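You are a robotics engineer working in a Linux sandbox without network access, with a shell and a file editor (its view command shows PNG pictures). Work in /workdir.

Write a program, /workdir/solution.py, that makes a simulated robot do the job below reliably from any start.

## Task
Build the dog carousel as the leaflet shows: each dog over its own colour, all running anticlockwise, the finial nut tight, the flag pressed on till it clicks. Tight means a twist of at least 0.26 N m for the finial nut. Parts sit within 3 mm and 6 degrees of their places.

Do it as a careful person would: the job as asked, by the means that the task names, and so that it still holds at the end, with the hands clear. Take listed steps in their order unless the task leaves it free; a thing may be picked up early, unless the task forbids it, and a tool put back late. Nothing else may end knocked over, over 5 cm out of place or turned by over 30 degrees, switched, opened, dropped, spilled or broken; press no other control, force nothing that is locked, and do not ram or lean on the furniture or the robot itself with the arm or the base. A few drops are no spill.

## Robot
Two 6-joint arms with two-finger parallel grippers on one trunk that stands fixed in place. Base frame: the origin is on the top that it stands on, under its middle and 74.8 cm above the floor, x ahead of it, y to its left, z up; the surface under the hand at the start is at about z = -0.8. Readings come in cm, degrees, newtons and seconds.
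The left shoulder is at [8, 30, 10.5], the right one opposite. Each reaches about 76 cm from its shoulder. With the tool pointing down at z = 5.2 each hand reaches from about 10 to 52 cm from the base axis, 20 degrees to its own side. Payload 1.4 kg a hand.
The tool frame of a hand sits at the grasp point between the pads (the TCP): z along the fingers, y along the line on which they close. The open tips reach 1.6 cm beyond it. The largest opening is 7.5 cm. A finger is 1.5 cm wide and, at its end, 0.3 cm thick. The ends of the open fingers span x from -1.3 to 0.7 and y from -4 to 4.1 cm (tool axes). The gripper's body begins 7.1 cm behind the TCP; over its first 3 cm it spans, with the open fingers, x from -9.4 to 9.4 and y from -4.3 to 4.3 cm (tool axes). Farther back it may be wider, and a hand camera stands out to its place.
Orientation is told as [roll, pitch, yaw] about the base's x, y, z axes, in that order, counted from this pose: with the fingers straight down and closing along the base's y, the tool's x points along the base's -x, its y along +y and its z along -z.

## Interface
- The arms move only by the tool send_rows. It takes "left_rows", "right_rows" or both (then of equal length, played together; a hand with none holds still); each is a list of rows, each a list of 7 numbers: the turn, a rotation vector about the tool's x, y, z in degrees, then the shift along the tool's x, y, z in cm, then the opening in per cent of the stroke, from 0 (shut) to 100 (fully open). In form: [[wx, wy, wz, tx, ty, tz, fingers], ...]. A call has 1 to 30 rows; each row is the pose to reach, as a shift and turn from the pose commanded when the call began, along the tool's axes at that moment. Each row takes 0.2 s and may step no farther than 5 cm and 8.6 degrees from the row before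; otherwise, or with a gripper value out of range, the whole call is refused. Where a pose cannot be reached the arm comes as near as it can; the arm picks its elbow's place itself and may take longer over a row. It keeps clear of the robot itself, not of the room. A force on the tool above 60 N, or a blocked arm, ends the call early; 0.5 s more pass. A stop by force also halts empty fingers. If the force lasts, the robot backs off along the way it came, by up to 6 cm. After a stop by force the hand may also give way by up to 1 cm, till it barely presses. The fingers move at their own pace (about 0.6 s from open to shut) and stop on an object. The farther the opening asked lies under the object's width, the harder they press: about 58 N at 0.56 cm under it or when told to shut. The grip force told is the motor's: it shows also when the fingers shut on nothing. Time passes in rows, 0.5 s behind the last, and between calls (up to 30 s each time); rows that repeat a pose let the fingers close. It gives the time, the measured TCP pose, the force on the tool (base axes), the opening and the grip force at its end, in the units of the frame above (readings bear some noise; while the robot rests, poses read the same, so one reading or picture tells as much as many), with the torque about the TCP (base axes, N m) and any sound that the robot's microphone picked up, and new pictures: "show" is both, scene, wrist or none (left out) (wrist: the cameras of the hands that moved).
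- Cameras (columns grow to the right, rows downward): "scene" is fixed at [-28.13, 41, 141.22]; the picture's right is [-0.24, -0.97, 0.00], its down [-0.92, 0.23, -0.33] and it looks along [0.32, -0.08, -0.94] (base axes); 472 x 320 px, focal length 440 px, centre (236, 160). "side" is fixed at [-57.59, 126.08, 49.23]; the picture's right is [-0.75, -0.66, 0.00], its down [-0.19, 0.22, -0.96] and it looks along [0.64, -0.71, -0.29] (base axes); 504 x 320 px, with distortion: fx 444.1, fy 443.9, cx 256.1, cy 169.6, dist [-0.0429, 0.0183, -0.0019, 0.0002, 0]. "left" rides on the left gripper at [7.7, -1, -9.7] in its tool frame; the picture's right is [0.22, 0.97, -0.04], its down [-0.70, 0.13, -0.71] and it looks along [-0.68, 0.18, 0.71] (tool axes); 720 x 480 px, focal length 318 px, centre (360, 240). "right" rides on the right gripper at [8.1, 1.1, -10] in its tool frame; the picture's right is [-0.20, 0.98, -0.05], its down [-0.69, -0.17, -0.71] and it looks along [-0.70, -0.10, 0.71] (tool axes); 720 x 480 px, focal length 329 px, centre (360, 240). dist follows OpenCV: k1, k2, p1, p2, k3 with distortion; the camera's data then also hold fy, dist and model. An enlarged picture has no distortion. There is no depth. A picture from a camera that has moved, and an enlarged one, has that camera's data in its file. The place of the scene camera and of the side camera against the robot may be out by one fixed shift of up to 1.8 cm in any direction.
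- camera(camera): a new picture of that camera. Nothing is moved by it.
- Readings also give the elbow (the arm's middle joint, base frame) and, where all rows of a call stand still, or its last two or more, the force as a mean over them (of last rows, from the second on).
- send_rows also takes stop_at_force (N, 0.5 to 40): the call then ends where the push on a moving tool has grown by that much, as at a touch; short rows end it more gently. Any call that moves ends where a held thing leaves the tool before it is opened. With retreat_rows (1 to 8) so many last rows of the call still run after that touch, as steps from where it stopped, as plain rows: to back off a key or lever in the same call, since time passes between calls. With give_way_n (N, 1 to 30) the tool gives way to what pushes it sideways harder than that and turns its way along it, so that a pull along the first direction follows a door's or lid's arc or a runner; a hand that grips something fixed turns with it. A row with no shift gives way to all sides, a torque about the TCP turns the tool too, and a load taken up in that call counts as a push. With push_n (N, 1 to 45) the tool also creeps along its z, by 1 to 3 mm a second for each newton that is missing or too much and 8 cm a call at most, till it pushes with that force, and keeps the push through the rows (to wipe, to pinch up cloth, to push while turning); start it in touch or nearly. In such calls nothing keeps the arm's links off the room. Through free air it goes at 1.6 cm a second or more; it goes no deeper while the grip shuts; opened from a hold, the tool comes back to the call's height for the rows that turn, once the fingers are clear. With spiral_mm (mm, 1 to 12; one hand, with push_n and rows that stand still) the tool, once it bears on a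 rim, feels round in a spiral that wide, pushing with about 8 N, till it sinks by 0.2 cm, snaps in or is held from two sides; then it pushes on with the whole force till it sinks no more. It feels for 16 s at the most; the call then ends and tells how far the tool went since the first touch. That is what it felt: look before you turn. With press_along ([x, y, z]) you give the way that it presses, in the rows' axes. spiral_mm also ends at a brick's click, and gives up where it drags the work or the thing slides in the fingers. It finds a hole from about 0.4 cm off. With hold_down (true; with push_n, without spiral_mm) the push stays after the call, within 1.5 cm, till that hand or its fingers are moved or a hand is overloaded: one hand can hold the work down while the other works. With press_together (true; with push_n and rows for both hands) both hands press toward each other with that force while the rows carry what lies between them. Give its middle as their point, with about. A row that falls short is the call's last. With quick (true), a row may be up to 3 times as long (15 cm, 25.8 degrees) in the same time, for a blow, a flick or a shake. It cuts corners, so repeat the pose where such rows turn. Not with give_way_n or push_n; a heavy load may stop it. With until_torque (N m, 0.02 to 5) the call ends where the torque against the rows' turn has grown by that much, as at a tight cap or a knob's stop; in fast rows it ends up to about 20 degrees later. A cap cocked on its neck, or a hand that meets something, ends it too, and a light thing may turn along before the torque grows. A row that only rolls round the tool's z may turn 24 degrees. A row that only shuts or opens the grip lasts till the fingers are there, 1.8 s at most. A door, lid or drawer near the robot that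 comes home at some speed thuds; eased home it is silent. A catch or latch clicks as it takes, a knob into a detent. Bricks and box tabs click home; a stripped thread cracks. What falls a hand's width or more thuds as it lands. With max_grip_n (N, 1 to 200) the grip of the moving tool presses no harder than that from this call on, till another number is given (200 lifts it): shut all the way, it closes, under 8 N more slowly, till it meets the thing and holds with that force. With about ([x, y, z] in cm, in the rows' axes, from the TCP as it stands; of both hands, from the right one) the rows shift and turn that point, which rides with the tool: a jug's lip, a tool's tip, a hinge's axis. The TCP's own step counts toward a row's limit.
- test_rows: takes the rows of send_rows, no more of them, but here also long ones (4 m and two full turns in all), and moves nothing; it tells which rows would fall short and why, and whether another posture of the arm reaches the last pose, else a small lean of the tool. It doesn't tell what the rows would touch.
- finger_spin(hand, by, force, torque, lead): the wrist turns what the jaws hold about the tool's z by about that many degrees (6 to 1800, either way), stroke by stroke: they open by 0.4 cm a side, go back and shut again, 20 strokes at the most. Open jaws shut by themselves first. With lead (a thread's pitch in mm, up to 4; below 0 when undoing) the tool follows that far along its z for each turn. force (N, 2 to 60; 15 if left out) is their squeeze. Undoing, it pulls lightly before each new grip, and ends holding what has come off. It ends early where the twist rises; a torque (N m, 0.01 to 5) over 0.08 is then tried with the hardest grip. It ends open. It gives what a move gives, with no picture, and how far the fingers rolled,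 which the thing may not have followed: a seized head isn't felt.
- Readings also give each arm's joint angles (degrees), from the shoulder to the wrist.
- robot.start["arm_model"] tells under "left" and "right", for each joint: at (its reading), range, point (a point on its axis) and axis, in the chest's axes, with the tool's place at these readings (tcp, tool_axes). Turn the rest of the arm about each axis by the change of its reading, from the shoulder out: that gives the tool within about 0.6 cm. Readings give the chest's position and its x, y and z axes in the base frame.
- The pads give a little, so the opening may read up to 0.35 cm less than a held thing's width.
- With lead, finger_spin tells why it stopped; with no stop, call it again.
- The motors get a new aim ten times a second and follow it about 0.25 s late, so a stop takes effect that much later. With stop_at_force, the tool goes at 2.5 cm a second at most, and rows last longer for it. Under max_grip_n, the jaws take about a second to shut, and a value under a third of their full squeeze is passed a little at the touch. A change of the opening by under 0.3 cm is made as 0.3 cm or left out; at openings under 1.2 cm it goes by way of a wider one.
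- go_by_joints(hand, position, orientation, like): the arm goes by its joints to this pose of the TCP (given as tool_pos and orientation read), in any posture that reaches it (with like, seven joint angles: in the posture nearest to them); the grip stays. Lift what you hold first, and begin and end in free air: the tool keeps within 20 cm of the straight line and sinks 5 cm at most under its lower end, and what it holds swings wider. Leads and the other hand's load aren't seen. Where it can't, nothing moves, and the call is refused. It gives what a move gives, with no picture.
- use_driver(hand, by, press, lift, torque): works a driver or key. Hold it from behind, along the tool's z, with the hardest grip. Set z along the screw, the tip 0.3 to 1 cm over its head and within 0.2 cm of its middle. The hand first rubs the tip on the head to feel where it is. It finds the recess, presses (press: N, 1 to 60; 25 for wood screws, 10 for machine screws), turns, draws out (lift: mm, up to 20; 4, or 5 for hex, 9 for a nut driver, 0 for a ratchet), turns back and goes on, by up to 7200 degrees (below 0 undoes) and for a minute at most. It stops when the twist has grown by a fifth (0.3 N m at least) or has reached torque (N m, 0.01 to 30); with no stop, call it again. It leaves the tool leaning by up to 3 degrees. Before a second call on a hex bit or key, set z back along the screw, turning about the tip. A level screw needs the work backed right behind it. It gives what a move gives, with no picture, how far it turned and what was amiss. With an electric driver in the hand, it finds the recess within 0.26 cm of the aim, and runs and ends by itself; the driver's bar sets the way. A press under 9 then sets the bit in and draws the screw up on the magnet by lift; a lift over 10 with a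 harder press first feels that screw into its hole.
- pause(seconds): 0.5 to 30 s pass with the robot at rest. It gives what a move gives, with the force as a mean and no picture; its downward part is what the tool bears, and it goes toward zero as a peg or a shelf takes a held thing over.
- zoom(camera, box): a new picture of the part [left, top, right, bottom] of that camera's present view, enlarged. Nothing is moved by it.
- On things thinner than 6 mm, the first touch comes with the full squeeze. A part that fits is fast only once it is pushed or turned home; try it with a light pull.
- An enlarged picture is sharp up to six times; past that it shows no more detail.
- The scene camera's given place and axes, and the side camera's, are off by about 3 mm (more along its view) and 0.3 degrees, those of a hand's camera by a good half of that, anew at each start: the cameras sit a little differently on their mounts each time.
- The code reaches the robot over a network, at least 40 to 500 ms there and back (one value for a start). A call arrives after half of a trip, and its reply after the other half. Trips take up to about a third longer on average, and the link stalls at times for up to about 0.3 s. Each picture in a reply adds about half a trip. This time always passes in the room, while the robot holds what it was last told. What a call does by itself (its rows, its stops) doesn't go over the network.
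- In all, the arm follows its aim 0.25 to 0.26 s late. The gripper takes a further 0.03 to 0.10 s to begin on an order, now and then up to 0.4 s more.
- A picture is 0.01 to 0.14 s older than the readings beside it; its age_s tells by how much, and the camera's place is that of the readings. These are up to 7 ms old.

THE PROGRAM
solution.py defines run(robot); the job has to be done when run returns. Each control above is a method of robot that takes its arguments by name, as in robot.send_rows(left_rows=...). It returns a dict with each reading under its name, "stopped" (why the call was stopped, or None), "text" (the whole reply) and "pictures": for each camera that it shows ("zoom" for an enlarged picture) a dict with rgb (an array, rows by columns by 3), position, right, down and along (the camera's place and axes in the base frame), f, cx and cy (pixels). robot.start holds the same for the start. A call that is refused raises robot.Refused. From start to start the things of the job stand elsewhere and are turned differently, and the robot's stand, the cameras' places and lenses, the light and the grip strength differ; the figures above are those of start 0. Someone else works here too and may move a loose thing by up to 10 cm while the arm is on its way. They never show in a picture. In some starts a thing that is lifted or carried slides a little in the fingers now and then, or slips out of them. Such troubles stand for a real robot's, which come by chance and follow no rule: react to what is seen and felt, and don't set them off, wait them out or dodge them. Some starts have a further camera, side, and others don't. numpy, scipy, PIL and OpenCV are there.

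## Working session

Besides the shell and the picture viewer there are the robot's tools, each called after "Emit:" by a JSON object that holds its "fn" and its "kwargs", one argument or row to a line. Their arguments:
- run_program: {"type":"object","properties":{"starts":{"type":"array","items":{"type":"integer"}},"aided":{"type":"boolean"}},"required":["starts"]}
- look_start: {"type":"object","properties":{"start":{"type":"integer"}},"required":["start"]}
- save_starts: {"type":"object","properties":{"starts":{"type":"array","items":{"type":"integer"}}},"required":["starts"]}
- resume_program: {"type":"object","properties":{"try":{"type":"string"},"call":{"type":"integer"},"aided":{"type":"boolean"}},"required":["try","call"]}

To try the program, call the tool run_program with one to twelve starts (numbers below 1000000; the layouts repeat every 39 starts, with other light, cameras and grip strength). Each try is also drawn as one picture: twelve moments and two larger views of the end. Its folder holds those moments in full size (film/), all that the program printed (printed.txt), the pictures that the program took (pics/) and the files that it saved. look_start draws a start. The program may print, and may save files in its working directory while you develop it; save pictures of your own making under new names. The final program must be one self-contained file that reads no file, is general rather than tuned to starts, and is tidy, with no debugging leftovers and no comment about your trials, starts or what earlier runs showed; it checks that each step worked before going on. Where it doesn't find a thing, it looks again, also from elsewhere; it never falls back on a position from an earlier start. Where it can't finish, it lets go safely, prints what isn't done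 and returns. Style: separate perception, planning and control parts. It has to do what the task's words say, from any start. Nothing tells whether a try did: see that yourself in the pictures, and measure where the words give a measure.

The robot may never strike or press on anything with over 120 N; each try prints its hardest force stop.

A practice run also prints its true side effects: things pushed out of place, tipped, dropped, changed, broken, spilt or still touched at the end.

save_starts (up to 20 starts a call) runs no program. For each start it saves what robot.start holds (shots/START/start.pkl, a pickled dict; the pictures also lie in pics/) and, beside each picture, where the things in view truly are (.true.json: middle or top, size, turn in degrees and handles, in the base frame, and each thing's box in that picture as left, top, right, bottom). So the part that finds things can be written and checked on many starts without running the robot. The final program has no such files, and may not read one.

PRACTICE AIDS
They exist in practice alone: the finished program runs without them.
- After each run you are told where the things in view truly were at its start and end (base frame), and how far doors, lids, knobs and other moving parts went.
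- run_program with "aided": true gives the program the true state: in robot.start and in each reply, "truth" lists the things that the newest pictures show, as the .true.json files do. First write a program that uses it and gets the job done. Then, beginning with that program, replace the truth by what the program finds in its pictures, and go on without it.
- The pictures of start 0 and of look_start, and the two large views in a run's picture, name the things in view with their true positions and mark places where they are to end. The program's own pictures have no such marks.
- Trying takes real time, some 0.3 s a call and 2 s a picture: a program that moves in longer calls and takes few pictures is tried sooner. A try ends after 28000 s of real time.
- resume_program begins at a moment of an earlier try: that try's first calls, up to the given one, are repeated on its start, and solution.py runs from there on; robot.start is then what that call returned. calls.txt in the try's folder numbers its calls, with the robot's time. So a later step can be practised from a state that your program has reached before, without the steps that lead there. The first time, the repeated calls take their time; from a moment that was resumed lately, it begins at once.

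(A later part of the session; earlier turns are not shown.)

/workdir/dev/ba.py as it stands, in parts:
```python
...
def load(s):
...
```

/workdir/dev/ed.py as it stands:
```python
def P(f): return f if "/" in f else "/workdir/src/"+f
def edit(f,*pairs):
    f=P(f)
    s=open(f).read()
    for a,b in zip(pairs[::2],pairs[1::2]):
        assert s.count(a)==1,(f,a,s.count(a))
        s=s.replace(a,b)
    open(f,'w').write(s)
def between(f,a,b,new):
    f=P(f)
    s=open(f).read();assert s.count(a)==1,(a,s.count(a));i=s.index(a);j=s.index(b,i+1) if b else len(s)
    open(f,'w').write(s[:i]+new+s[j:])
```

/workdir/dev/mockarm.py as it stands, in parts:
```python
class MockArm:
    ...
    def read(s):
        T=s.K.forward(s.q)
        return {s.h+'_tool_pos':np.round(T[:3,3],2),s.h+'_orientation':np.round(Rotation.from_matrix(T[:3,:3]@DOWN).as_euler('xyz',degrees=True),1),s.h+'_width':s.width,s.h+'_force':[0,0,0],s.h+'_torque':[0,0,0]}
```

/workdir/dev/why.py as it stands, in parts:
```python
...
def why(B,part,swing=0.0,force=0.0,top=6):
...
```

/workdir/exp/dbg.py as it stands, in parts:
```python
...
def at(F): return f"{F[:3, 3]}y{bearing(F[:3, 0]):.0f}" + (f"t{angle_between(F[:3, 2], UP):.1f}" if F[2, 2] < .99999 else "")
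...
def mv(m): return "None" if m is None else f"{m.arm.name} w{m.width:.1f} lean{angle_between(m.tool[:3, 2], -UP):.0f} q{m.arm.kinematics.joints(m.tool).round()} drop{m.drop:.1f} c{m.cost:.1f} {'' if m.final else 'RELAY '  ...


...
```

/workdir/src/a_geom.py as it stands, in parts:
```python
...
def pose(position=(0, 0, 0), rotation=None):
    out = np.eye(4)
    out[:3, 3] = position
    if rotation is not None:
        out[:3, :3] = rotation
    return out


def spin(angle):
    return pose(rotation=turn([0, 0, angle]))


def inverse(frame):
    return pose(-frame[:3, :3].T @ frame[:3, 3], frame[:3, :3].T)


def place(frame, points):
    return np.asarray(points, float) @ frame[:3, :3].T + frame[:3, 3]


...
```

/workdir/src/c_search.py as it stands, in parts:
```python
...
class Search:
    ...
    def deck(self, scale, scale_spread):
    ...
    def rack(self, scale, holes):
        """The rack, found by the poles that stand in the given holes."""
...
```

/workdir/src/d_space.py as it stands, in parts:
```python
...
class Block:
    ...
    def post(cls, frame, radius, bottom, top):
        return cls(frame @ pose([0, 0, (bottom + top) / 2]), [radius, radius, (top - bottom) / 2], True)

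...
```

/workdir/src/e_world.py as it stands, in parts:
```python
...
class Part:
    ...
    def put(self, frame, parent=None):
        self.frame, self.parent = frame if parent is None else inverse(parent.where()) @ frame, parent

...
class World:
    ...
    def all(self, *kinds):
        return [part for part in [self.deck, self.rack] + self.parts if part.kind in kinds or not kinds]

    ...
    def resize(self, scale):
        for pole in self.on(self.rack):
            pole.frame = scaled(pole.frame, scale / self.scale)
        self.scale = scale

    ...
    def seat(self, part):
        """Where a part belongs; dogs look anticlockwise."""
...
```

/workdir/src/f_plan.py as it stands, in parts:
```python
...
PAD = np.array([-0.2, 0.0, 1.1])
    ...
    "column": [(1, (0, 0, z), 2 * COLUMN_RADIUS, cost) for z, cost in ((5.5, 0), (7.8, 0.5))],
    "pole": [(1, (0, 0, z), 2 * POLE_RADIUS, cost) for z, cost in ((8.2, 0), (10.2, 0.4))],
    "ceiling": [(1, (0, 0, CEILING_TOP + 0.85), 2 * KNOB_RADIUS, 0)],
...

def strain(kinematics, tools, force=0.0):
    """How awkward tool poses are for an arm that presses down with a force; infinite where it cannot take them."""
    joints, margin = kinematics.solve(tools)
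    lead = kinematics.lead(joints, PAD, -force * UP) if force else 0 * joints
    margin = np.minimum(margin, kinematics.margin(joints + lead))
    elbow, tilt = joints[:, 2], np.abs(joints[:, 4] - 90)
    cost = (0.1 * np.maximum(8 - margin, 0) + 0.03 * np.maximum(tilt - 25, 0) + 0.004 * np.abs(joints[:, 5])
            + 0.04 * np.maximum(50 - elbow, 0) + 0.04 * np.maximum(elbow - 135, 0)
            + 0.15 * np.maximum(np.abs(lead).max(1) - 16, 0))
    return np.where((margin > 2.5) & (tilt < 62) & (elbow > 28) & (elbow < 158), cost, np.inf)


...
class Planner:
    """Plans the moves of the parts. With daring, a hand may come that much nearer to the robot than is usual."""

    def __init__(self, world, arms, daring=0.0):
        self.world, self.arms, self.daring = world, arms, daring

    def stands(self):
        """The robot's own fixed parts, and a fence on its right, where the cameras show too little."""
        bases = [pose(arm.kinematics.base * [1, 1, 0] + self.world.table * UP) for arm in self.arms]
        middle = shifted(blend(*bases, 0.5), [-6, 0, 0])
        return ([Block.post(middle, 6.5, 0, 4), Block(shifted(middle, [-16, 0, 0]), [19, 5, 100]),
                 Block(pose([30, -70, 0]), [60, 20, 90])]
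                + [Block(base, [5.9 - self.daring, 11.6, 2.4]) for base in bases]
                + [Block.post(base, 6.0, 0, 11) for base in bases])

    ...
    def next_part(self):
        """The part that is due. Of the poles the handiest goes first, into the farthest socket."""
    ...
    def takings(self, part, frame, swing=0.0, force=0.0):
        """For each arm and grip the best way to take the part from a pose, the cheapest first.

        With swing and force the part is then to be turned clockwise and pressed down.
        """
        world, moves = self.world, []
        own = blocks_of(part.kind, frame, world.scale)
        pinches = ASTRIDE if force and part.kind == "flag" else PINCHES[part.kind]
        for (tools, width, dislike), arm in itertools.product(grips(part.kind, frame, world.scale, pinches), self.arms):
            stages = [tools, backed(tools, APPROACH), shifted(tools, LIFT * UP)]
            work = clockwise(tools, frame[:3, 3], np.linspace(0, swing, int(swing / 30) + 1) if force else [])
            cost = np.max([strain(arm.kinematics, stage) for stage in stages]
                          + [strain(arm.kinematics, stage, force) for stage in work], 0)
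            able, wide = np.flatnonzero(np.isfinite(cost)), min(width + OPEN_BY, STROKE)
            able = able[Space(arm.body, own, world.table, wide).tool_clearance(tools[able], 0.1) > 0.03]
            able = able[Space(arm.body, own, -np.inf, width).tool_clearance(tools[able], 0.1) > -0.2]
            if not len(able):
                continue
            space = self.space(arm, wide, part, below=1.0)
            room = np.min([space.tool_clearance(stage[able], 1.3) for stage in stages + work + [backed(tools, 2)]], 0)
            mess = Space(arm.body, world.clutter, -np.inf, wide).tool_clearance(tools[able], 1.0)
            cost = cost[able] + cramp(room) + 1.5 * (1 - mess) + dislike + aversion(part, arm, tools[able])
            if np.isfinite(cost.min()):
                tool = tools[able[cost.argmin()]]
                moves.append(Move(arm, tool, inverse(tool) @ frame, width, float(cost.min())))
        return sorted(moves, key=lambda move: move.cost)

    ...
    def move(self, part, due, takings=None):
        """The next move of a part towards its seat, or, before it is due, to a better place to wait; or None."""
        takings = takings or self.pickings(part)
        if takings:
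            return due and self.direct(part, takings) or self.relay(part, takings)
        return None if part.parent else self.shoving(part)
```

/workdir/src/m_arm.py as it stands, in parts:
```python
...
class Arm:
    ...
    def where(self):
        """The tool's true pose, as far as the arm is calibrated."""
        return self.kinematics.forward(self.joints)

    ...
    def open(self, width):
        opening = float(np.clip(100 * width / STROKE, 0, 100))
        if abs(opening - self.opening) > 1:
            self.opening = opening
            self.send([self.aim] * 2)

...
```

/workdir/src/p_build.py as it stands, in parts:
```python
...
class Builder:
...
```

View /workdir/runs/042_start38/film.png

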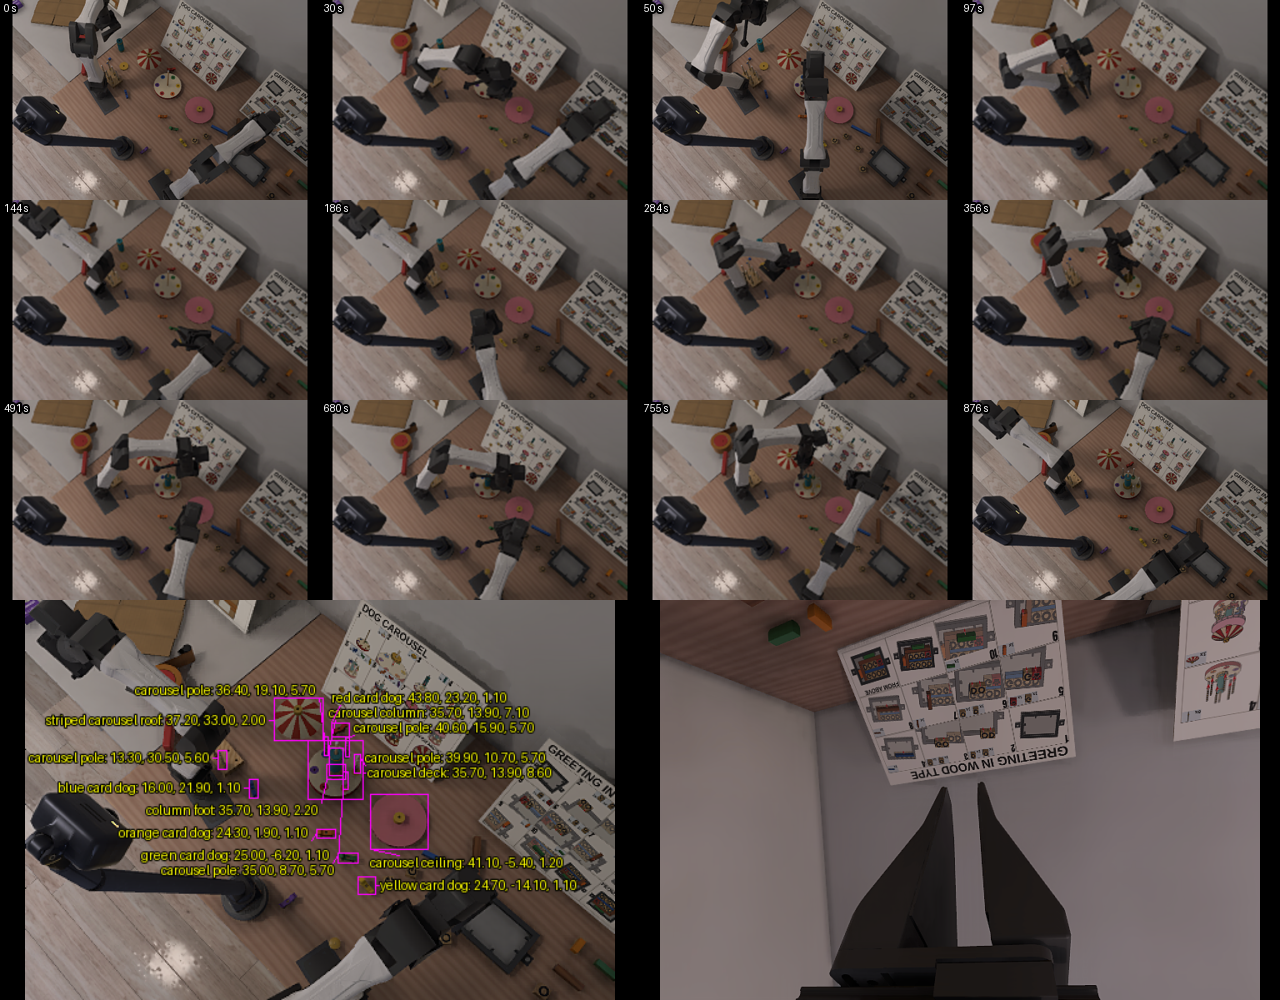

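```bash
cd /workdir && export OMP_NUM_THREADS=1 && sed -n 1,60p src/m_arm.py; grep -n "RACK_" src/b_shapes.py | head -4; cat > /tmp/w38.py <<'E'
exec(open('/workdir/dev/why.py').read())
st=pickle.load(open('/workdir/shots/38/start.pkl','rb'))
class R: start=st;Refused=Exception
B=Builder(R);W=B.world;W.resize(.929)
print([a.kinematics.base for a in B.arms])
W.deck.put(pose([37.42,13.92,.4])@spin(-158));W.rack.put(pose([16.6,34.1,.4])@spin(95))
P=W.all('pole')
for p in P: print(at(p.where()))
keep=[p for p in P if p.where()[0,3]<16 and p.where()[1,3]<36]
for p in P:
    if p not in keep: p.frame=None;p.parent=None
for p in keep: why(B,p)
E
python3 /tmp/w38.py
```

```text
# ======================================================================================
# Control: one arm
# ======================================================================================

class Trouble(Exception):
    """A step did not work out; it may be tried afresh."""


class Arm:
    """Moves one soft arm. Each joint trails its aim by its play, which is made up for here."""

    PLAY = np.array([0.16, 0.53, 0.5, 0.5, 0.45, 0.36])
    HELD_UP = 6.0  # a joint that trails by more than this is not free
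    WRIST_FRICTION = 0.08  # N m in the reading of a twist about the vertical

    def __init__(self, robot, name):
        self.robot, self.name = robot, name
        self.nominal, self.kinematics = (Kinematics(robot.start["arm_model"][name]) for _ in range(2))
        self._read(robot.start)
        self._restart(self.reading)
        self.opening, self.clicked = 100.0, False
        camera = robot.start["pictures"][name]
        self.lens = inverse(self.reading) @ Picture.told(camera)
        self.field = np.array([camera["cx"], camera["cy"]]) / camera["f"]
        self.body = Body(self.kinematics, self.lens[:3, 3])

    def where(self):
        """The tool's true pose, as far as the arm is calibrated."""
        return self.kinematics.forward(self.joints)

    def eye(self):
        return place(self.where(), self.lens[:3, 3])

    def spheres(self, margin=0.0):
        return self.body.balls(self.joints, self.width, margin)

    def screen(self, margin=0.2):
        """Spheres for all of the arm that may stand in a camera's way."""
        return np.vstack([self.spheres(), self.body.root(self.joints)]) + [0, 0, 0, margin]

    def follow(self, waypoints, pace=1.0):
        """Moves through joint waypoints, by at most pace (cm) a row. Tells why it was stopped, if so."""
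        aims, begin, at = [], self.joints, self.joints
        for joints in self._paced([at, *waypoints], pace):
            step = np.where(np.abs(joints - at) > 0.05, joints - at, 0.0)
            self.lag = self.lag + np.where(step, 0.7, 0.3) * (np.sign(step) * self.PLAY - self.lag)
            self.wander = self.wander * math.exp(-np.abs(step).max() / 2)
            at = at + step
            aims.append(at + self.lag + self.sag + self.wander)
        self.goal = at
        stopped = self.send(self._tools(aims))
        if not stopped:
            trail, went = aims[-1] - self.joints - self.sag, self.joints - begin
            if np.abs(trail + self.sag).max() > self.HELD_UP:
                self._let_up()
                return "held up"
            self.lag = np.where(went * np.sign(self.lag) > 0.12, np.sign(self.lag) * self.PLAY,
                                np.clip(trail - self.wander, -self.PLAY, self.PLAY))
23:RACK_PITCH, RACK_HALF, RACK_TOP = 3.8, (5.2, 3.3), 2.0
169:    long, wide = RACK_HALF
170:    shapes["rack"] = [(Plate([(-long, 0), (long, 0), (long, RACK_TOP), (-long, RACK_TOP)], wide, "wood"), origin)]
183:RACK_HOLES = np.array([[x * RACK_PITCH, y * RACK_PITCH, POLE_SEAT] for x in (-1, 0, 1) for y in (-0.5, 0.5)])
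[array([ 6., 30.,  0.]), array([  6., -30.,   0.])]
[18.67 30.74  0.86]y95
[15.15 30.43  0.86]y95
[18.36 34.25  0.86]y95
[14.84 33.95  0.86]y95
[18.05 37.77  0.86]y95
[14.53 37.46  0.86]y95
left pole [15.15 30.43  0.86]y95
  bad 0.32 w0.7 lean10 q[ -6. -43. 137.  77.  95.  29.] m2 st[0.2 inf 0.5] own0.50,0.01 self0.50 blk0.36@11
  bad 0.39 w0.7 lean16 q[  0. -48. 139.  77.  99.  34.] m2 st[0.3 inf 0.4] own0.50,0.00 self0.16 blk0.46@11
  bad 0.40 w0.7 lean4 q[-10. -37. 136.  78.  92.  25.] m1 st[0.1 inf 0.6] own0.50,0.00 self0.87 blk0.28@11
  bad 0.41 w0.7 lean22 q[  4. -54. 136.  78.  99.  23.] m1 st[0.1 inf 0.4] own0.50,0.00 self0.31 blk1.39@11
  bad 0.47 w0.7 lean10 q[  1. -43. 137.  78.  84. -38.] m1 st[0.2 inf 0.6] own0.50,0.01 self0.19 blk0.71@11
  bad 0.54 w0.7 lean16 q[ -1. -48. 134.  79.  95.  18.] m1 st[0.1 inf 0.5] own0.50,0.00 self0.17 blk1.33@11
right pole [15.15 30.43  0.86]y95
  bad 1.25 w0.7 lean14 q[ 75.  70.  14. 104.  79.  54.] m-1 st[inf inf inf] own0.50,0.50 self1.50 blk1.50@0
  bad 1.25 w0.7 lean14 q[ 75.  72.  14. 103.  79.  54.] m-1 st[inf inf inf] own0.50,0.50 self1.50 blk1.25@3
  bad 1.25 w0.7 lean14 q[ 76.  71.  14. 106.  81.  40.] m-1 st[inf inf inf] own0.50,0.50 self1.50 blk1.02@7
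  bad 1.25 w0.7 lean14 q[ 76.  72.  14. 105.  81.  40.] m-1 st[inf inf inf] own0.50,0.50 self1.50 blk0.93@7
  bad 1.25 w0.7 lean20 q[ 73.  70.  14. 104.  72.  66.] m-1 st[inf inf inf] own0.50,0.50 self1.50 blk0.39@7
  bad 1.25 w0.7 lean20 q[ 74.  71.  14. 107.  74.  52.] m-1 st[inf inf inf] own0.50,0.50 self1.50 blk1.50@0
left pole [14.84 33.95  0.86]y95
  bad 0.00 w0.7 lean10 q[-27. -41. 137.  76.  94.  23.] m4 st[0.2 0.5 0.3] own0.50,0.01 self1.02 blk0.71@11
  bad 0.00 w0.7 lean16 q[-22. -48. 138.  75.  98.  27.] m4 st[0.2 0.5 0.2] own0.50,0.00 self0.79 blk0.33@11
  bad 0.27 w0.7 lean22 q[-15. -53. 140.  75. 103.  33.] m4 st[0.3 0.6 0.2] own0.50,0.00 self0.37 blk-0.02@11
  bad 0.30 w0.7 lean4 q[-30. -35. 135.  77.  91.  20.] m2 st[0.1 inf 0.5] own0.50,0.00 self0.96 blk1.10@11
  bad 0.31 w0.7 lean10 q[-28. -41. 137.  77.  96.  37.] m2 st[0.2 inf 0.5] own0.50,0.01 self0.78 blk1.17@11
  bad 0.33 w0.7 lean16 q[-21. -46. 138.  77. 101.  43.] m2 st[0.3 inf 0.5] own0.50,0.00 self0.34 blk0.77@11
right pole [14.84 33.95  0.86]y95
  bad 1.25 w0.7 lean14 q[ 76.  71.  14. 103.  78.  55.] m-1 st[inf inf inf] own0.50,0.50 self1.50 blk1.14@7
  bad 1.25 w0.7 lean14 q[ 76.  72.  14. 102.  78.  55.] m-1 st[inf inf inf] own0.50,0.50 self1.50 blk0.45@3
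  bad 1.25 w0.7 lean20 q[ 75.  72.  14. 106.  74.  53.] m-1 st[inf inf inf] own0.50,0.50 self1.50 blk1.50@0
  bad 1.25 w0.7 lean20 q[ 75.  74.  14. 105.  74.  53.] m-1 st[inf inf inf] own0.50,0.50 self1.50 blk1.00@3
  bad 1.25 w0.7 lean20 q[ 76.  73.  14. 109.  77.  39.] m-1 st[inf inf inf] own0.50,0.50 self1.50 blk1.01@7
  bad 1.25 w0.7 lean20 q[ 76.  74.  14. 107.  77.  39.] m-1 st[inf inf inf] own0.50,0.50 self1.50 blk0.92@7
```

```bash
cd /workdir && sed -n 60,200p src/m_arm.py; cat src/n_mover.py; sed -n 200,270p src/d_space.py; grep -n "^POLE_\|^BEAD" src/b_shapes.py
```

```text
                                np.clip(trail - self.wander, -self.PLAY, self.PLAY))
            self.sag, self.wander = self.sag + 0.2 * (trail - self.lag), 0.8 * (trail - self.lag)
            self.goal = self.joints
        return stopped

    def line(self, tool, pace=1.0):
        """Moves the tool straight to a pose."""
        start = self.kinematics.forward(self.goal)
        distance, angle = gap(start, tool)
        count = int(max(distance, angle / 3)) + 1
        joints, margin = self.kinematics.solve([blend(start, tool, (k + 1) / count) for k in range(count)])
        if margin.min() < -0.9:
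            raise Trouble(f"the {self.name} arm is at the end of its reach")
        return self.follow(joints, pace)

    def settle(self, tool, tolerance=0.06, point=(0, 0, 0), pace=1.0, tries=6):
        """Moves straight to a pose and corrects until a point that rides on the tool is there."""
        for _ in range(tries):
            if self.line(tool, pace):
                raise Trouble(f"the {self.name} arm was stopped")
            if norm(place(self.where(), point) - place(tool, point)) < tolerance:
                break

    def lower(self, tool, step=0.12, give=0.5):
        """Creeps down to a pose, till it is there or held up. Tells by how much it stays short."""
        sag, wander, free = self.sag, self.wander, self._pressing()
        softness = max(1.0, self._below(self.nominal.lead(self.joints, PAD, -UP)[0]) / 0.3)
        step, give = step * softness, give * softness
        for _ in range(int(3 * (self.where()[2, 3] - tool[2, 3]) / step) + 8):
            left = self.where()[2, 3] - tool[2, 3]
            if left < 0.05 or self._pressing() - free > give or self.line(shifted(tool, max(left - step, 0) * UP), 0.5):
                break
        short = self.where()[2, 3] - tool[2, 3]
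        if self._pressing() - free > 0.25:
            self.sag, self.wander = sag, 0 * wander
            self.follow([self.joints])
        return short

    def _pressing(self):
        """How far the aim lies below the tool, beyond the joints' play."""
        return self._below(self.sag + self.wander)

    def _below(self, lead):
        return self.reading[2, 3] - self.nominal.forward(self.joints + lead)[2, 3]

    def press(self, tools, forces, way=-UP, **options):
        """Leads the tool through poses, one a row, while its pads press with the given forces."""
        joints = self.kinematics.solve(tools)[0]
        lag = np.clip(np.diff(joints, axis=0, prepend=[self.goal]) / 0.1, -1, 1) * self.PLAY
        aims = joints + self.sag + lag + self.kinematics.lead(joints, PAD, np.reshape(forces, (-1, 1)) * way)
        self.goal = joints[-1]
        return self.send(self._tools(aims), **options)

    def ease(self, force, way=-UP):
        """Takes back the force with which the tool presses."""
        forces = np.linspace(force, 0, int(force / 5) + 2)[1:]
        self.press([self.where()] * len(forces), forces, way)

    def twist(self):
        """The torque with which the held thing resists a clockwise turn."""
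        return self.torque[2] - self.WRIST_FRICTION

    def open(self, width):
        opening = float(np.clip(100 * width / STROKE, 0, 100))
        if abs(opening - self.opening) > 1:
            self.opening = opening
            self.send([self.aim] * 2)

    def shut(self, force):
        self.opening = 0.0
        self.send([self.aim] * 4, max_grip_n=force)

    def holds(self, width):
        return -0.5 < self.width - width < 0.3

    def send(self, aims, **options):
        """Sends commanded poses as rows. Tells why the arm fell short of them, or None."""
        steps = [self.aim]
        for aim in aims:
            distance, angle = gap(steps[-1], aim)
            count, last = int(max(distance / 4.9, angle / 8.4)) + 1, steps[-1]
            steps += [blend(last, aim, (k + 1) / count) for k in range(count)]
        for first in range(1, len(steps), 30):
            moves = inverse(self.aim) @ np.array(steps[first:first + 30])
            rows = [[*turn_vector(m[:3, :3]).tolist(), *m[:3, 3].tolist(), self.opening] for m in moves]
            try:
                reply = self.robot.send_rows(**{self.name + "_rows": rows}, **options)
            except self.robot.Refused as refusal:
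                raise Trouble(f"the {self.name} arm refused a move: {refusal}") from refusal
            self.clicked |= bool(re.search(r"heard.*(click|snap)", reply["text"]))
            self.aim = steps[first + len(rows) - 1]
            self._read(reply)
            if reply["stopped"]:
                self._restart(self.reading)
                return reply["stopped"]
            if "out of reach" in reply["text"]:
                self._let_up()
                return "out of reach"
        return None

    def _let_up(self):
        """Makes the present pose the commanded one."""
        place_now = {key: self.reply[f"{self.name}_{reading}"] for key, reading in
                     (("position", "tool_pos"), ("orientation", "orientation"), ("like", "joint angles"))}
        with contextlib.suppress(self.robot.Refused):
            reply, self.aim = self.robot.go_by_joints(hand=self.name, **place_now), self.reading
            self._read(reply)
        self._restart(self.aim)

    def _tools(self, aims):
        return self.nominal.chain(np.clip(aims, *(self.nominal.limits + [0.3, -0.3]).T))[0]

    def _paced(self, waypoints, pace):
        """One set of joint angles for each row, slower towards both ends."""
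        dense = np.vstack([np.linspace(a, b, int(np.abs(b - a).max() / 2) + 2) for a, b in zip(waypoints, waypoints[1:])])
        tools = self.nominal.chain(dense)[0]
        shift, swing = (np.sqrt((np.diff(part, axis=0) ** 2).sum((1, 2))) for part in (tools[:, :3, 3:], tools[:, :3, :3]))
        run = np.concatenate([[0], np.cumsum(np.maximum(shift, 20 * swing) + 1e-9)])
        marks = [0.0]
        while marks[-1] < run[-1]:
            marks.append(marks[-1] + min(pace, 0.8 + marks[-1], 0.4 + 0.45 * (run[-1] - marks[-1])))
        return np.stack([np.interp(marks[1:], run, column) for column in dense.T], 1)

    def _read(self, reply):
        rotation = Rotation.from_euler("xyz", reply[self.name + "_orientation"], degrees=True).as_matrix()
        self.reading = pose(reply[self.name + "_tool_pos"], rotation @ POINTING_DOWN)
        self.joints = self.nominal.joints(self.reading)
        self.width, self.reply = float(reply[self.name + "_width"]), reply
        self.force, self.torque = (np.array(reply[self.name + key], float) for key in ("_force", "_torque"))

    def _restart(self, aim):
        self.aim, self.goal = aim, self.joints
        self.lag, self.sag, self.wander = np.zeros((3, 6))


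# ======================================================================================
# Control: both arms on their ways
# ======================================================================================

SLIM = 1.5  # opening of an idle hand


class Mover:
    """Brings the arms from place to place, clear of the work and of each other."""

    def __init__(self, world, planner, arms):
        self.world, self.planner, self.arms = world, planner, arms

    def other(self, arm):
        return self.arms[arm is self.arms[0]]

    def load(self, arm):
        return next((spheres_of(part.kind, part.frame, self.world.scale) for part in self.world.on(arm)), None)

    def space(self, arm, beside=None):
        """The arm's free space, with the other arm as it stands or in the given postures."""
        other = self.other(arm)
        more = [block for joints in ([other.joints] if beside is None else beside)
                for block in other.body.blocks(joints)]
        return self.planner.space(arm, arm.width, load=self.load(arm), more=more + self.world.clutter)

    def rise(self, arm):
        """Takes a hand straight up and folds the arm."""
        tool, route = arm.where(), []
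        across = unit(np.cross(tool[:3, 3] - arm.kinematics.base, UP))
        for height in np.arange(2.0, 31.0 - tool[2, 3], 2.0):
            joints, margin = arm.kinematics.solve([shifted(turned_about(tool, tool[:3, 3], lean * across), height * UP)
                                                   for lean in range(0, 80, 2)])
            route.append(joints[(margin > 2).argmax()])
        self.go(arm, route + [np.append(arm.joints[0], FOLDED)])

    def go(self, arm, route, pace=3.5):
        stopped = arm.follow(route, pace)
        if stopped:
            raise Trouble(f"the {arm.name} arm was stopped: {stopped}")

    def park(self, arm, drawback=lambda joints: 0):
        """Takes an arm to that free parking posture which has the least drawback."""
        space = self.space(arm)
        self.travel(arm, min(parkings(arm), key=lambda joints: (-space.clearance(joints, 1.0)[0], drawback(joints))), False)

    def make_room(self, arm, postures, anyway=False):
        """Parks the other arm if it is in the way of these postures."""
        other = self.other(arm)

        def hindrance(joints):
            space = Space(arm.body, other.body.blocks(joints), -np.inf, arm.width, self.load(arm))
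            return 2 - space.gaps(postures, 2.0)[:, 2:].min()

        if anyway or hindrance(other.joints):
            self.park(other, hindrance)

    def travel(self, arm, joints, may_park=True, wanted=2.0):
        if np.abs(joints - arm.joints).max() < 0.05:
            return
        direct = np.linspace(arm.joints, joints, 12)[2:]
        if may_park:
            self.make_room(arm, direct)
        if arm.kinematics.margin(joints) < 0 or self.space(arm).clearance(joints)[0] < -ARM_GAP / 2:
            raise Trouble(f"the {arm.name} arm cannot go there")
        route = self.space(arm).path(arm.joints, joints, wanted, 150)
        if route is None and may_park:
            self.make_room(arm, direct, True)
        route = route or self.space(arm).path(arm.joints, joints, 1.0)
        if route is None:
            raise Trouble(f"the {arm.name} arm has no free way")
        self.go(arm, route[1:])

    def withdraw(self, arm):
        """Takes a hand clear of the work: a full one straight up, an empty one by the freest way."""
        x, _, z = arm.where()[:3, :3].T
        slants = [unit(heading(angle) + rise * UP) for rise in (2, 0.6, 0.1) for angle in range(0, 360, 45)]
        directions = [UP] if self.world.on(arm) else [UP, unit(UP - 2 * z), -z, unit(-x - z), unit(x - z), *slants]
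        space = self.space(arm, [])
        space.girth = -np.inf
        if space.clearance(arm.joints)[0] < 1.3 and len(route := space.way_out(arm.joints, directions)):
            self.go(arm, route, 1.2)

    def ready(self, arm, width):
        """Sets the opening of an empty hand, where the fingers meet nothing."""
        if not self.world.on(arm):
            self.withdraw(arm)
            arm.open(width)

    def viewpoint(self, arm, point, marks, shunned, beside=None):
        self.ready(arm, SLIM)
        blocks = self.planner.stands() + self.world.blocks()
        return watch_posture(arm, self.space(arm, beside), blocks, self.other(arm).screen(), point, marks, shunned)

    def take_up(self, arm, joints):
        """Brings an arm into a posture from which to look. Gives the arm, or None if it cannot get there."""
        try:
            if joints is not None:
                self.travel(arm, joints, False)
                return arm
        except Trouble:
            pass
        return None

    def watcher(self, arm, point, marks, postures, shunned=()):
        """Brings the other arm's camera to bear on a point at which this arm works. Gives that arm, or None."""
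        other = self.other(arm)
        return self.take_up(other, self.viewpoint(other, point, marks, [arm.eye(), *shunned], postures)[0])

    def look(self, marks, shunned=()):
        """Brings a hand camera to bear on some points, not from where it has been. Gives that arm, or None."""
        point = np.append(marks[:, :2].mean(0), marks[:, 2].max())
        arm, idle = self.planner.nearest(pose(point))
        self.park(idle)
        joints, cost = self.viewpoint(arm, point, marks, shunned)
        if cost > 3 + len(shunned):
            self.park(arm)
            other_joints, other_cost = self.viewpoint(idle, point, marks, shunned)
            if other_cost < cost:
                arm, joints = idle, other_joints
        return self.take_up(arm, joints)

    def path(self, start, goal, wanted=2.0, tries=600):
        """Joint waypoints from start to goal, or None. Near its ends it may be as near to each thing as they are."""
        ends = np.array([start, goal])
        tight = self.gaps(ends, wanted + 0.15) - 0.15

        def free(a, b):
            steps = np.linspace(a, b, int(np.abs(b - a).max() / 1.5) + 2)
            away = np.abs(steps[:, None] - ends).max(-1, keepdims=True)
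            need = np.minimum((tight + 0.12 * np.maximum(away - 3.0, 0.0)).min(1), wanted)
            return bool((self.gaps(steps, wanted + 0.1) >= need).all())

        if free(start, goal):
            return [start, goal]
        for lift in (10, 20, 35, 50):
            for first, second in ((1, 1), (0, 1), (1, 0)):
                route = [start, self._raised(start, lift * first), self._raised(goal, lift * second), goal]
                if all(free(a, b) for a, b in zip(route, route[1:])):
                    return self._shortened(route, free)
        route = self._grown(start, goal, free, tries)
        return self._shortened(route, free) if route else None

    def way_out(self, start, directions, wanted=1.5):
        """Joint waypoints along the direction that leads into the open while coming the least nearer to anything."""
        tool, ways = self.kinematics.forward(start), []
        for rank, direction in enumerate(directions):
            route = self.kinematics.solve([shifted(tool, far * direction) for far in np.arange(0, 22, 0.5)])[0]
            route = np.clip(route, *self.kinematics.limits.T)
            gaps = self.gaps(route, wanted)
            count = gaps.min(1).argmax() + 1
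            nearing = (np.minimum(gaps[0], 0.4) - gaps[:count]).max()
            ways.append((10 * max(nearing, 0.1) - gaps[count - 1].min() + 0.01 * (count + rank), route[1:count]))
        return min(ways, key=lambda way: way[0])[1]

    def _raised(self, joints, lift):
        limits = self.kinematics.limits
        return np.clip(joints + lift * np.array([0, -0.7, 0.0, 0.3, 0, 0]), limits[:, 0] + 3, limits[:, 1] - 3)

    def _grown(self, start, goal, free, tries):
        random = np.random.default_rng(0)
        low = np.minimum(np.minimum(start, goal), [min(start[0], goal[0]) - 25, -50, 40, -10, 45, -100])
        high = np.maximum(np.maximum(start, goal), [max(start[0], goal[0]) + 25, 30, 140, 86, 135, 100])
        low, high = np.maximum(low, self.kinematics.limits[:, 0]), np.minimum(high, self.kinematics.limits[:, 1])
        trees = [[[start]], [[goal]]]
        for attempt in range(tries):
            own, other = trees[attempt % 2], trees[1 - attempt % 2]
            target = random.uniform(low, high)
            branch = min(own, key=lambda b: norm(b[-1] - target))
            step = target - branch[-1]
            new = branch[-1] + step * min(1.0, random.uniform(8, 50) / norm(step))
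            if not free(branch[-1], new):
                continue
            own.append(branch + [new])
            mate = min(other, key=lambda b: norm(b[-1] - new))
            if free(new, mate[-1]):
                route = own[-1] + mate[::-1]
                return route[::-1] if attempt % 2 else route
        return None

    @staticmethod
    def _shortened(route, free):
        out, at = [route[0]], 0
        while at < len(route) - 1:
            at = next(k for k in range(len(route) - 1, at, -1) if k == at + 1 or free(route[at], route[k]))
            out.append(route[at])
        return out
22:POLE_RADIUS, POLE_LENGTH, POLE_SEAT, BEAD_RADIUS, BEAD_BOTTOM, BEAD_TOP = 0.35, 11.8, 0.5, 0.59, 3.0, 3.95
```

```bash
cd /workdir && export OMP_NUM_THREADS=1 && python3 - <<'E'
exec(open('/workdir/dev/ed.py').read())
edit('f_plan.py','((8.2, 0), (10.2, 0.4))','((8.2, 0), (10.2, 0.4), (6.8, 1.0), (5.5, 2.0))')
E
cat > /tmp/w38.py <<'E'
exec(open('/workdir/dev/why.py').read())
st=pickle.load(open('/workdir/shots/38/start.pkl','rb'))
class R: start=st;Refused=Exception
for dx in (0,-1):
 for off in (-6,-3,0,3,6):
  B=Builder(R);W=B.world;W.resize(.96);W.area=np.float32([[15,-15],[45,-15],[45,45],[15,45]])
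  B.arms[0].kinematics.offsets[3]=off
  W.deck.put(pose([37.42,13.92,.4])@spin(-158));W.rack.put(pose([16.4+dx,34.1,.4])@spin(95))
  P=W.all('pole')
  for p in W.all('foot','column'): p.put(W.seat(p),W.deck);p.done=True
  keep=[p for p in P if p.where()[0,3]<16+dx and p.where()[1,3]<36]
  for p,s in zip([p for p in P if p not in keep],(1,2,3,4)):
    p.socket=s;p.put(W.seat(p),W.deck);p.done=True
  for k in range(2):
    t=time.time();p=B.planner.next_part();m=B.planner.move(p,True)
    print(dx,off,at(p.where()),mv(m),m and place(inverse(m.hold),PAD)[2].round(1),f'{time.time()-t:.1f}s')
    p.put(W.seat(p),W.deck);p.done=True
E
python3 /tmp/w38.py; dev/lg runs/042_start38 'look left' 220 | tail -2
```

```text
0 -6 [14.9  30.31  0.88]y95 None None 0.4s
0 -6 [14.58 33.94  0.88]y95 None None 0.2s
0 -3 [14.9  30.31  0.88]y95 None None 0.5s
0 -3 [14.58 33.94  0.88]y95 None None 0.7s
0 0 [14.58 33.94  0.88]y95 left w0.7 lean10 q[-27. -42. 136.  76.  94.  23.] drop0.0 c2.6  7.9 0.6s
0 0 [14.9  30.31  0.88]y95 left w0.7 lean14 q[-18. -18. 136.  76.  86.  17.] drop0.0 c5.4  5.3 0.4s
0 3 [14.58 33.94  0.88]y95 left w0.7 lean2 q[-38. -31. 133.  76.  89.  27.] drop0.0 c1.0  7.9 0.8s
0 3 [14.9  30.31  0.88]y95 left w0.7 lean22 q[  6. -54. 135.  76.  99.  24.] drop0.0 c2.9  9.9 0.5s
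0 6 [14.58 33.94  0.88]y95 left w0.7 lean2 q[-38. -31. 133.  73.  89.  27.] drop0.0 c0.9  7.9 1.0s
0 6 [14.9  30.31  0.88]y95 left w0.7 lean14 q[-18. -19. 131.  76.  86.  17.] drop0.0 c1.5  7.9 0.6s
-1 -6 [13.9  30.31  0.88]y95 None None 0.3s
-1 -6 [13.58 33.94  0.88]y95 None None 0.2s
-1 -3 [13.9  30.31  0.88]y95 None None 0.4s
-1 -3 [13.58 33.94  0.88]y95 None None 0.3s
-1 0 [13.58 33.94  0.88]y95 left w0.7 lean8 q[-44. -26. 138.  75.  87.  21.] drop0.0 c4.6  5.3 0.4s
-1 0 [13.9  30.31  0.88]y95 None None 0.5s
-1 3 [13.58 33.94  0.88]y95 left w0.7 lean8 q[-44. -26. 136.  75.  87.  21.] drop0.0 c3.1  6.5 0.6s
-1 3 [13.9  30.31  0.88]y95 left w0.7 lean20 q[-12. -13. 135.  75.  87.   7.] drop0.0 c5.3  5.3 0.7s
-1 6 [13.58 33.94  0.88]y95 left w0.7 lean8 q[-44. -27. 133.  75.  87.  21.] drop0.0 c1.8  7.9 0.8s
-1 6 [13.9  30.31  0.88]y95 left w0.7 lean32 q[-42.  -6. 137.  74.  78.  20.] drop0.0 c6.2  5.4 0.5s
63 look left True 268 .91 [-41. 9. 106. 58. 37. 29.] [.18 -.33 -.14 1.29 -.31 -.05 2.08 .25 .38 .27 -.28 -.34] .23%
65 look left True 307 .95 [-20. -20. 142. 16. 57. 57.] [.16 -.34 -.1 1.23 -.31 -.06 2.07 .24 .4 .28 -.28 -.34] .20%
```

```bash
cd /workdir && export OMP_NUM_THREADS=1 && for d in runs/03[0-6]_* runs/042*; do grep -h "look left" $d/log.txt 2>/dev/null | tail -1 | sed 's/.*\] \[//' | awk '{printf "%s/%s/%s/%s ", $2,$3,$4,$5}'; done; echo; cat > /tmp/w38.py <<'E'
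exec(open('/workdir/dev/why.py').read())
st=pickle.load(open('/workdir/shots/38/start.pkl','rb'))
class R: start=st;Refused=Exception
for dx,off in ((0,-3),(0,-6)):
  B=Builder(R);W=B.world;W.resize(.96);W.area=np.float32([[15,-15],[45,-15],[45,45],[15,45]])
  B.arms[0].kinematics.offsets[3]=off
  W.deck.put(pose([37.42,13.92,.4])@spin(-158));W.rack.put(pose([16.4+dx,34.1,.4])@spin(95))
  P=W.all('pole')
  keep=[p for p in P if p.where()[0,3]<16+dx and p.where()[1,3]<36]
  for p,s in zip([p for p in P if p not in keep],(1,2,3,4)):
    p.socket=s;p.put(W.seat(p),W.deck);p.done=True
  B.planner.daring=2;B.arms=B.arms[:1]
  for p in keep: why(B,p,top=7)
E
python3 /tmp/w38.py; grep -n "offsets" src/c_*.py src/o_scout.py | head
```

```text
-0.14/0.02/0.48/1.04 0.16/-0.53/-0./-0.23 0.32/-0.61/0.71/3.25 0.15/-0.65/-0.57/-0.05 -0.05/-0.44/-2.86/-0.67 0.73/-0.54/4.51/1.46 -0.09/0.08/-0.05/1.13 0.06/-0.39/-4.94/-0.44 0.14/-0.62/4.1/-2.62 -0.39/0.17/-1.45/-3.58 0.04/-0.48/2.13/0.53 -0.18/-0.23/2.84/2.65 0.35/-0.5/0.59/3.26 -0.04/-0.56/-2.76/-0.69 0.71/-0.54/4.55/1.46 -0.38/0.28/-1.52/-3.57 0.02/-0.45/2.11/0.45 0.31/-0.45/-0.63/0.03 0.34/0.42/-0.12/0.21 0.49/-0.25/1.15/-2.72 0.26/-1.16/-0.34/0.01 -0.24/-0.54/-0.4/-0.03 0.13/-0.49/-1.96/0.62 -0.41/0.29/2.56/-0.1 -0.01/-0.47/2.12/0.44 0.55/-0.31/1.17/-2.7 -0.11/0.05/-2.45/0.12 0.27/-0.26/3.77/0.89 0.05/-0.35/2.59/2.86 -0.42/-0.13/0.43/-0.54 -0.18/-0.38/0.39/1.53 -0.32/0.16/0.42/-0.23 0.02/0./1.41/-0.36 -0.39/0.35/2.45/-0.13 -0.43/0.07/2.91/0.32 0.13/-0.41/3.99/-2.54 -0.22/0.55/0.38/-0.94 -0.21/-0.43/1.85/-0.03 0.25/0.28/1.49/-2.25 -0.34/-0.1/1.23/-0.31 0./-0.31/-4.64/-1.86 0.27/-0.22/0.35/3.21 -0.22/-0.1/-0.8/-0.15 -0.06/-0.11/0.25/0.9 
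left pole [14.9  30.31  0.88]y95
  bad 0.39 w0.7 lean2 q[ 12. -32. 140.  77.  91. -27.] m2 st[0.3 inf 0.6] own0.46,0.00 self0.51 blk0.59@5
  bad 0.41 w0.7 lean16 q[ -0. -51. 142.  77.  95.  19.] m2 st[0.3 inf 0.4] own0.50,0.00 self1.26 blk0.16@15
  bad 0.41 w0.7 lean4 q[  8. -38. 141.  77.  88. -32.] m2 st[0.4 inf 0.5] own0.45,0.00 self0.86 blk0.17@5
  bad 0.49 w0.7 lean10 q[ -4. -44. 143.  75.  93.  16.] m4 st[0.4 0.5 0.2] own0.50,0.01 self0.79 blk-0.24@15
  bad 0.52 w0.7 lean16 q[ -0. -51. 145.  75.  95.  19.] m4 st[0.5 0.4 0.2] own0.50,0.00 self0.98 blk-0.27@15
  bad 0.54 w0.7 lean22 q[  6. -56. 140.  79.  99.  24.] m0 st[0.3 inf 0.6] own0.50,0.00 self1.50 blk0.48@5
  bad 0.55 w0.7 lean16 q[ -0. -50. 138.  79.  95.  19.] m0 st[0.2 inf 0.6] own0.50,0.00 self1.50 blk0.73@15
left pole [14.58 33.94  0.88]y95
  bad 0.00 w0.7 lean2 q[-33. -29. 138.  76.  89.  17.] m3 st[0.2 0.6 0.4] own0.46,0.00 self1.50 blk1.32@13
  bad 0.00 w0.7 lean4 q[-31. -36. 141.  75.  91.  19.] m4 st[0.3 0.5 0.3] own0.45,0.00 self1.50 blk0.70@13
  bad 0.00 w0.7 lean4 q[-34. -37. 141.  76.  92.  31.] m3 st[0.4 0.6 0.4] own0.45,0.00 self1.50 blk0.53@5
  bad 0.12 w0.7 lean10 q[-28. -43. 142.  75.  96.  36.] m3 st[0.4 0.6 0.4] own0.50,0.01 self1.35 blk0.13@5
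  bad 0.13 w0.7 lean10 q[-27. -43. 142.  74.  94.  23.] m5 st[0.4 0.4 0.2] own0.50,0.01 self1.50 blk0.12@13
  bad 0.25 w0.7 lean2 q[-28. -29. 138.  75.  90.   7.] m3 st[0.2 0.5 0.4] own0.46,0.00 self0.00 blk0.47@13
  bad 0.32 w0.7 lean2 q[-38. -31. 139.  76.  89.  27.] m2 st[0.3 inf 0.5] own0.46,0.00 self1.50 blk1.01@5
left pole [14.9  30.31  0.88]y95
  bad 0.93 w0.7 lean16 q[ -0. -51. 145.  78.  95.  19.] m1 st[0.5 inf 0.5] own0.50,0.00 self0.98 blk-0.27@15
  bad 0.93 w0.7 lean22 q[  6. -57. 143.  80.  99.  24.] m-1 st[0.4 inf 0.6] own0.50,0.00 self1.50 blk-0.04@5
  bad 0.93 w0.7 lean10 q[ -4. -44. 143.  78.  93.  16.] m1 st[0.4 inf 0.5] own0.50,0.01 self0.79 blk-0.24@15
  bad 0.99 w0.7 lean2 q[ 12. -32. 140.  80.  91. -27.] m-1 st[0.3 inf inf] own0.46,0.00 self0.51 blk0.59@5
  bad 1.01 w0.7 lean16 q[ -0. -51. 142.  80.  95.  19.] m-1 st[0.3 inf inf] own0.50,0.00 self1.26 blk0.16@15
  bad 1.01 w0.7 lean4 q[  8. -38. 141.  80.  88. -32.] m-1 st[0.4 inf inf] own0.45,0.00 self0.86 blk0.17@5
  bad 1.08 w0.7 lean8 q[ 16. -26. 138.  81.  93. -24.] m-2 st[0.3 inf inf] own0.50,0.00 self0.29 blk1.03@5
left pole [14.58 33.94  0.88]y95
  bad 0.46 w0.7 lean4 q[-31. -36. 141.  78.  91.  19.] m1 st[0.3 inf 0.6] own0.45,0.00 self1.50 blk0.70@13
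  bad 0.51 w0.7 lean10 q[-27. -43. 142.  77.  94.  23.] m2 st[0.4 inf 0.5] own0.50,0.01 self1.50 blk0.12@13
  bad 0.62 w0.7 lean10 q[-28. -43. 142.  78.  96.  36.] m0 st[0.4 inf 0.7] own0.50,0.01 self1.35 blk0.13@5
  bad 0.84 w0.7 lean4 q[-34. -37. 141.  79.  92.  31.] m0 st[0.4 inf inf] own0.45,0.00 self1.50 blk0.53@5
  bad 0.84 w0.7 lean28 q[-15. -62. 142.  80.  99.  18.] m-1 st[0.3 inf 0.5] own0.50,0.00 self0.43 blk0.03@13
  bad 0.87 w0.7 lean2 q[-33. -29. 138.  79.  89.  17.] m-0 st[0.2 inf inf] own0.46,0.00 self1.50 blk1.32@13
  bad 0.87 w0.7 lean22 q[-20. -58. 146.  76.  95.  14.] m3 st[0.5 0.6 0.3] own0.50,0.00 self-0.31 blk-0.62@13
src/c_fit.py:269:        offsets = np.arange(-span, span + 1)
src/c_fit.py:270:        line = pixels[:, None] + offsets[:, None] * self.normal[:, None]
src/c_fit.py:286:        score = strength[:, 1:-1] * peak * slope[:, 1:-1] ** 0.3 * np.exp(-0.7 * (offsets[4:-4] / reach) ** 2)
src/c_fit.py:290:        return offsets[best + 3] + fraction, strength[rows, best] * peak[rows, best - 1]
src/c_vision.py:20:    """Kalman filter for what an arm's readings leave out: joint offsets, base shift, camera shift, survey scale."""
src/c_vision.py:43:        self.arm.kinematics.offsets = self.state[:6]
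```

```bash
cd /workdir && export OMP_NUM_THREADS=1 && python3 - <<'E'
exec(open('/workdir/dev/ed.py').read())
edit('f_plan.py','def strain(kinematics, tools, force=0.0):','def strain(kinematics, tools, force=0.0, daring=0.0):',
 '(margin > 2.5) & (tilt < 62)','(margin > 2.5 - daring) & (tilt < 62)',
 '''cost = np.max([strain(arm.kinematics, stage) for stage in stages]
                          + [strain''','''cost = np.max([strain(arm.kinematics, stage, 0.0, self.daring) for stage in stages]
                          + [strain''',
 'Block.post(base, 6.0, 0, 11)','Block.post(base, 6.0 - self.daring / 4, 0, 11)',
 'With daring, a hand may come that much nearer to the robot than is usual.','With daring, a hand comes nearer to the robot and to its joints\' ends.')
E
cat > /tmp/w38.py <<'E'
exec(open('/workdir/dev/why.py').read())
st=pickle.load(open('/workdir/shots/38/start.pkl','rb'))
class R: start=st;Refused=Exception
for dx in (0,-1):
 for off in (-5,-4,-3,-1.5,0):
  B=Builder(R);W=B.world;W.resize(.96);W.area=np.float32([[15,-15],[45,-15],[45,45],[15,45]])
  B.arms[0].kinematics.offsets[3]=off
  W.deck.put(pose([37.42,13.92,.4])@spin(-158));W.rack.put(pose([16.4+dx,34.1,.4])@spin(95))
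  P=W.all('pole')
  for p in W.all('foot','column'): p.put(W.seat(p),W.deck);p.done=True
  keep=[p for p in P if p.where()[0,3]<16+dx and p.where()[1,3]<36]
  for p,s in zip([p for p in P if p not in keep],(1,2,3,4)):
    p.socket=s;p.put(W.seat(p),W.deck);p.done=True
  for k in range(2):
    t=time.time();p=B.planner.next_part();m=B.planner.move(p,True)
    if k:print(dx,off,at(p.where()),mv(m),m and place(inverse(m.hold),PAD)[2].round(1),f'{time.time()-t:.1f}s')
    p.put(W.seat(p),W.deck);p.done=True
E
python3 /tmp/w38.py; cat dev/build.py; cat exp/lim.py
```

```text
0 -5 [14.58 33.94  0.88]y95 None None 0.6s
0 -4 [14.58 33.94  0.88]y95 left w0.7 lean8 q[-35. -23. 136.  78.  88.  15.] drop0.0 c4.6  5.3 0.4s
0 -3 [14.58 33.94  0.88]y95 left w0.7 lean8 q[-35. -23. 136.  77.  88.  15.] drop0.0 c4.5  5.3 0.5s
0 -1.5 [14.9  30.31  0.88]y95 None None 0.4s
0 0 [14.9  30.31  0.88]y95 left w0.7 lean14 q[-18. -18. 136.  76.  86.  17.] drop0.0 c5.4  5.3 0.4s
-1 -5 [13.58 33.94  0.88]y95 None None 0.3s
-1 -4 [13.58 33.94  0.88]y95 None None 0.4s
-1 -3 [13.58 33.94  0.88]y95 left w0.7 lean8 q[-37. -25. 138.  78.  88.  13.] drop0.0 c4.6  5.3 0.4s
-1 -1.5 [13.58 33.94  0.88]y95 left w0.7 lean14 q[-39. -18. 136.  78.  87.  11.] drop0.0 c5.0  5.3 0.4s
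-1 0 [13.9  30.31  0.88]y95 left w0.7 lean14 q[-19. -20. 137.  77.  86.  15.] drop0.0 c5.1  5.3 0.6s
"""build.py [--final] [--resume file.pk] [extra.py ...]"""
import sys,glob,base64,re
a=sys.argv[1:];s=''.join(open(f).read() for f in sorted(glob.glob('/workdir/src/*.py')))
if a[:1]!=['--final']:
    s+=open('/workdir/exp/dbg.py').read()
    if a[:1]==['--resume']:
        n=int(re.search(r'/[ks](\d+)_',a[1])[1]);s+=f"\nRESUME_AT={n}\nRESUME={base64.b64encode(open(a[1],'rb').read())!r}\n";a=a[2:];print('resume at',n)
    for f in a:s+='\n\n'+open(f).read()
compile(s,'solution.py','exec');open('/workdir/solution.py','w').write(s)
TR = [0]
hook("Builder", "recover", lambda s, part: TR.__setitem__(0, TR[0] + 1))
def STOP(B, part): return time.time() - TAP.t0 > 6000 or TR[0] >= 12
```

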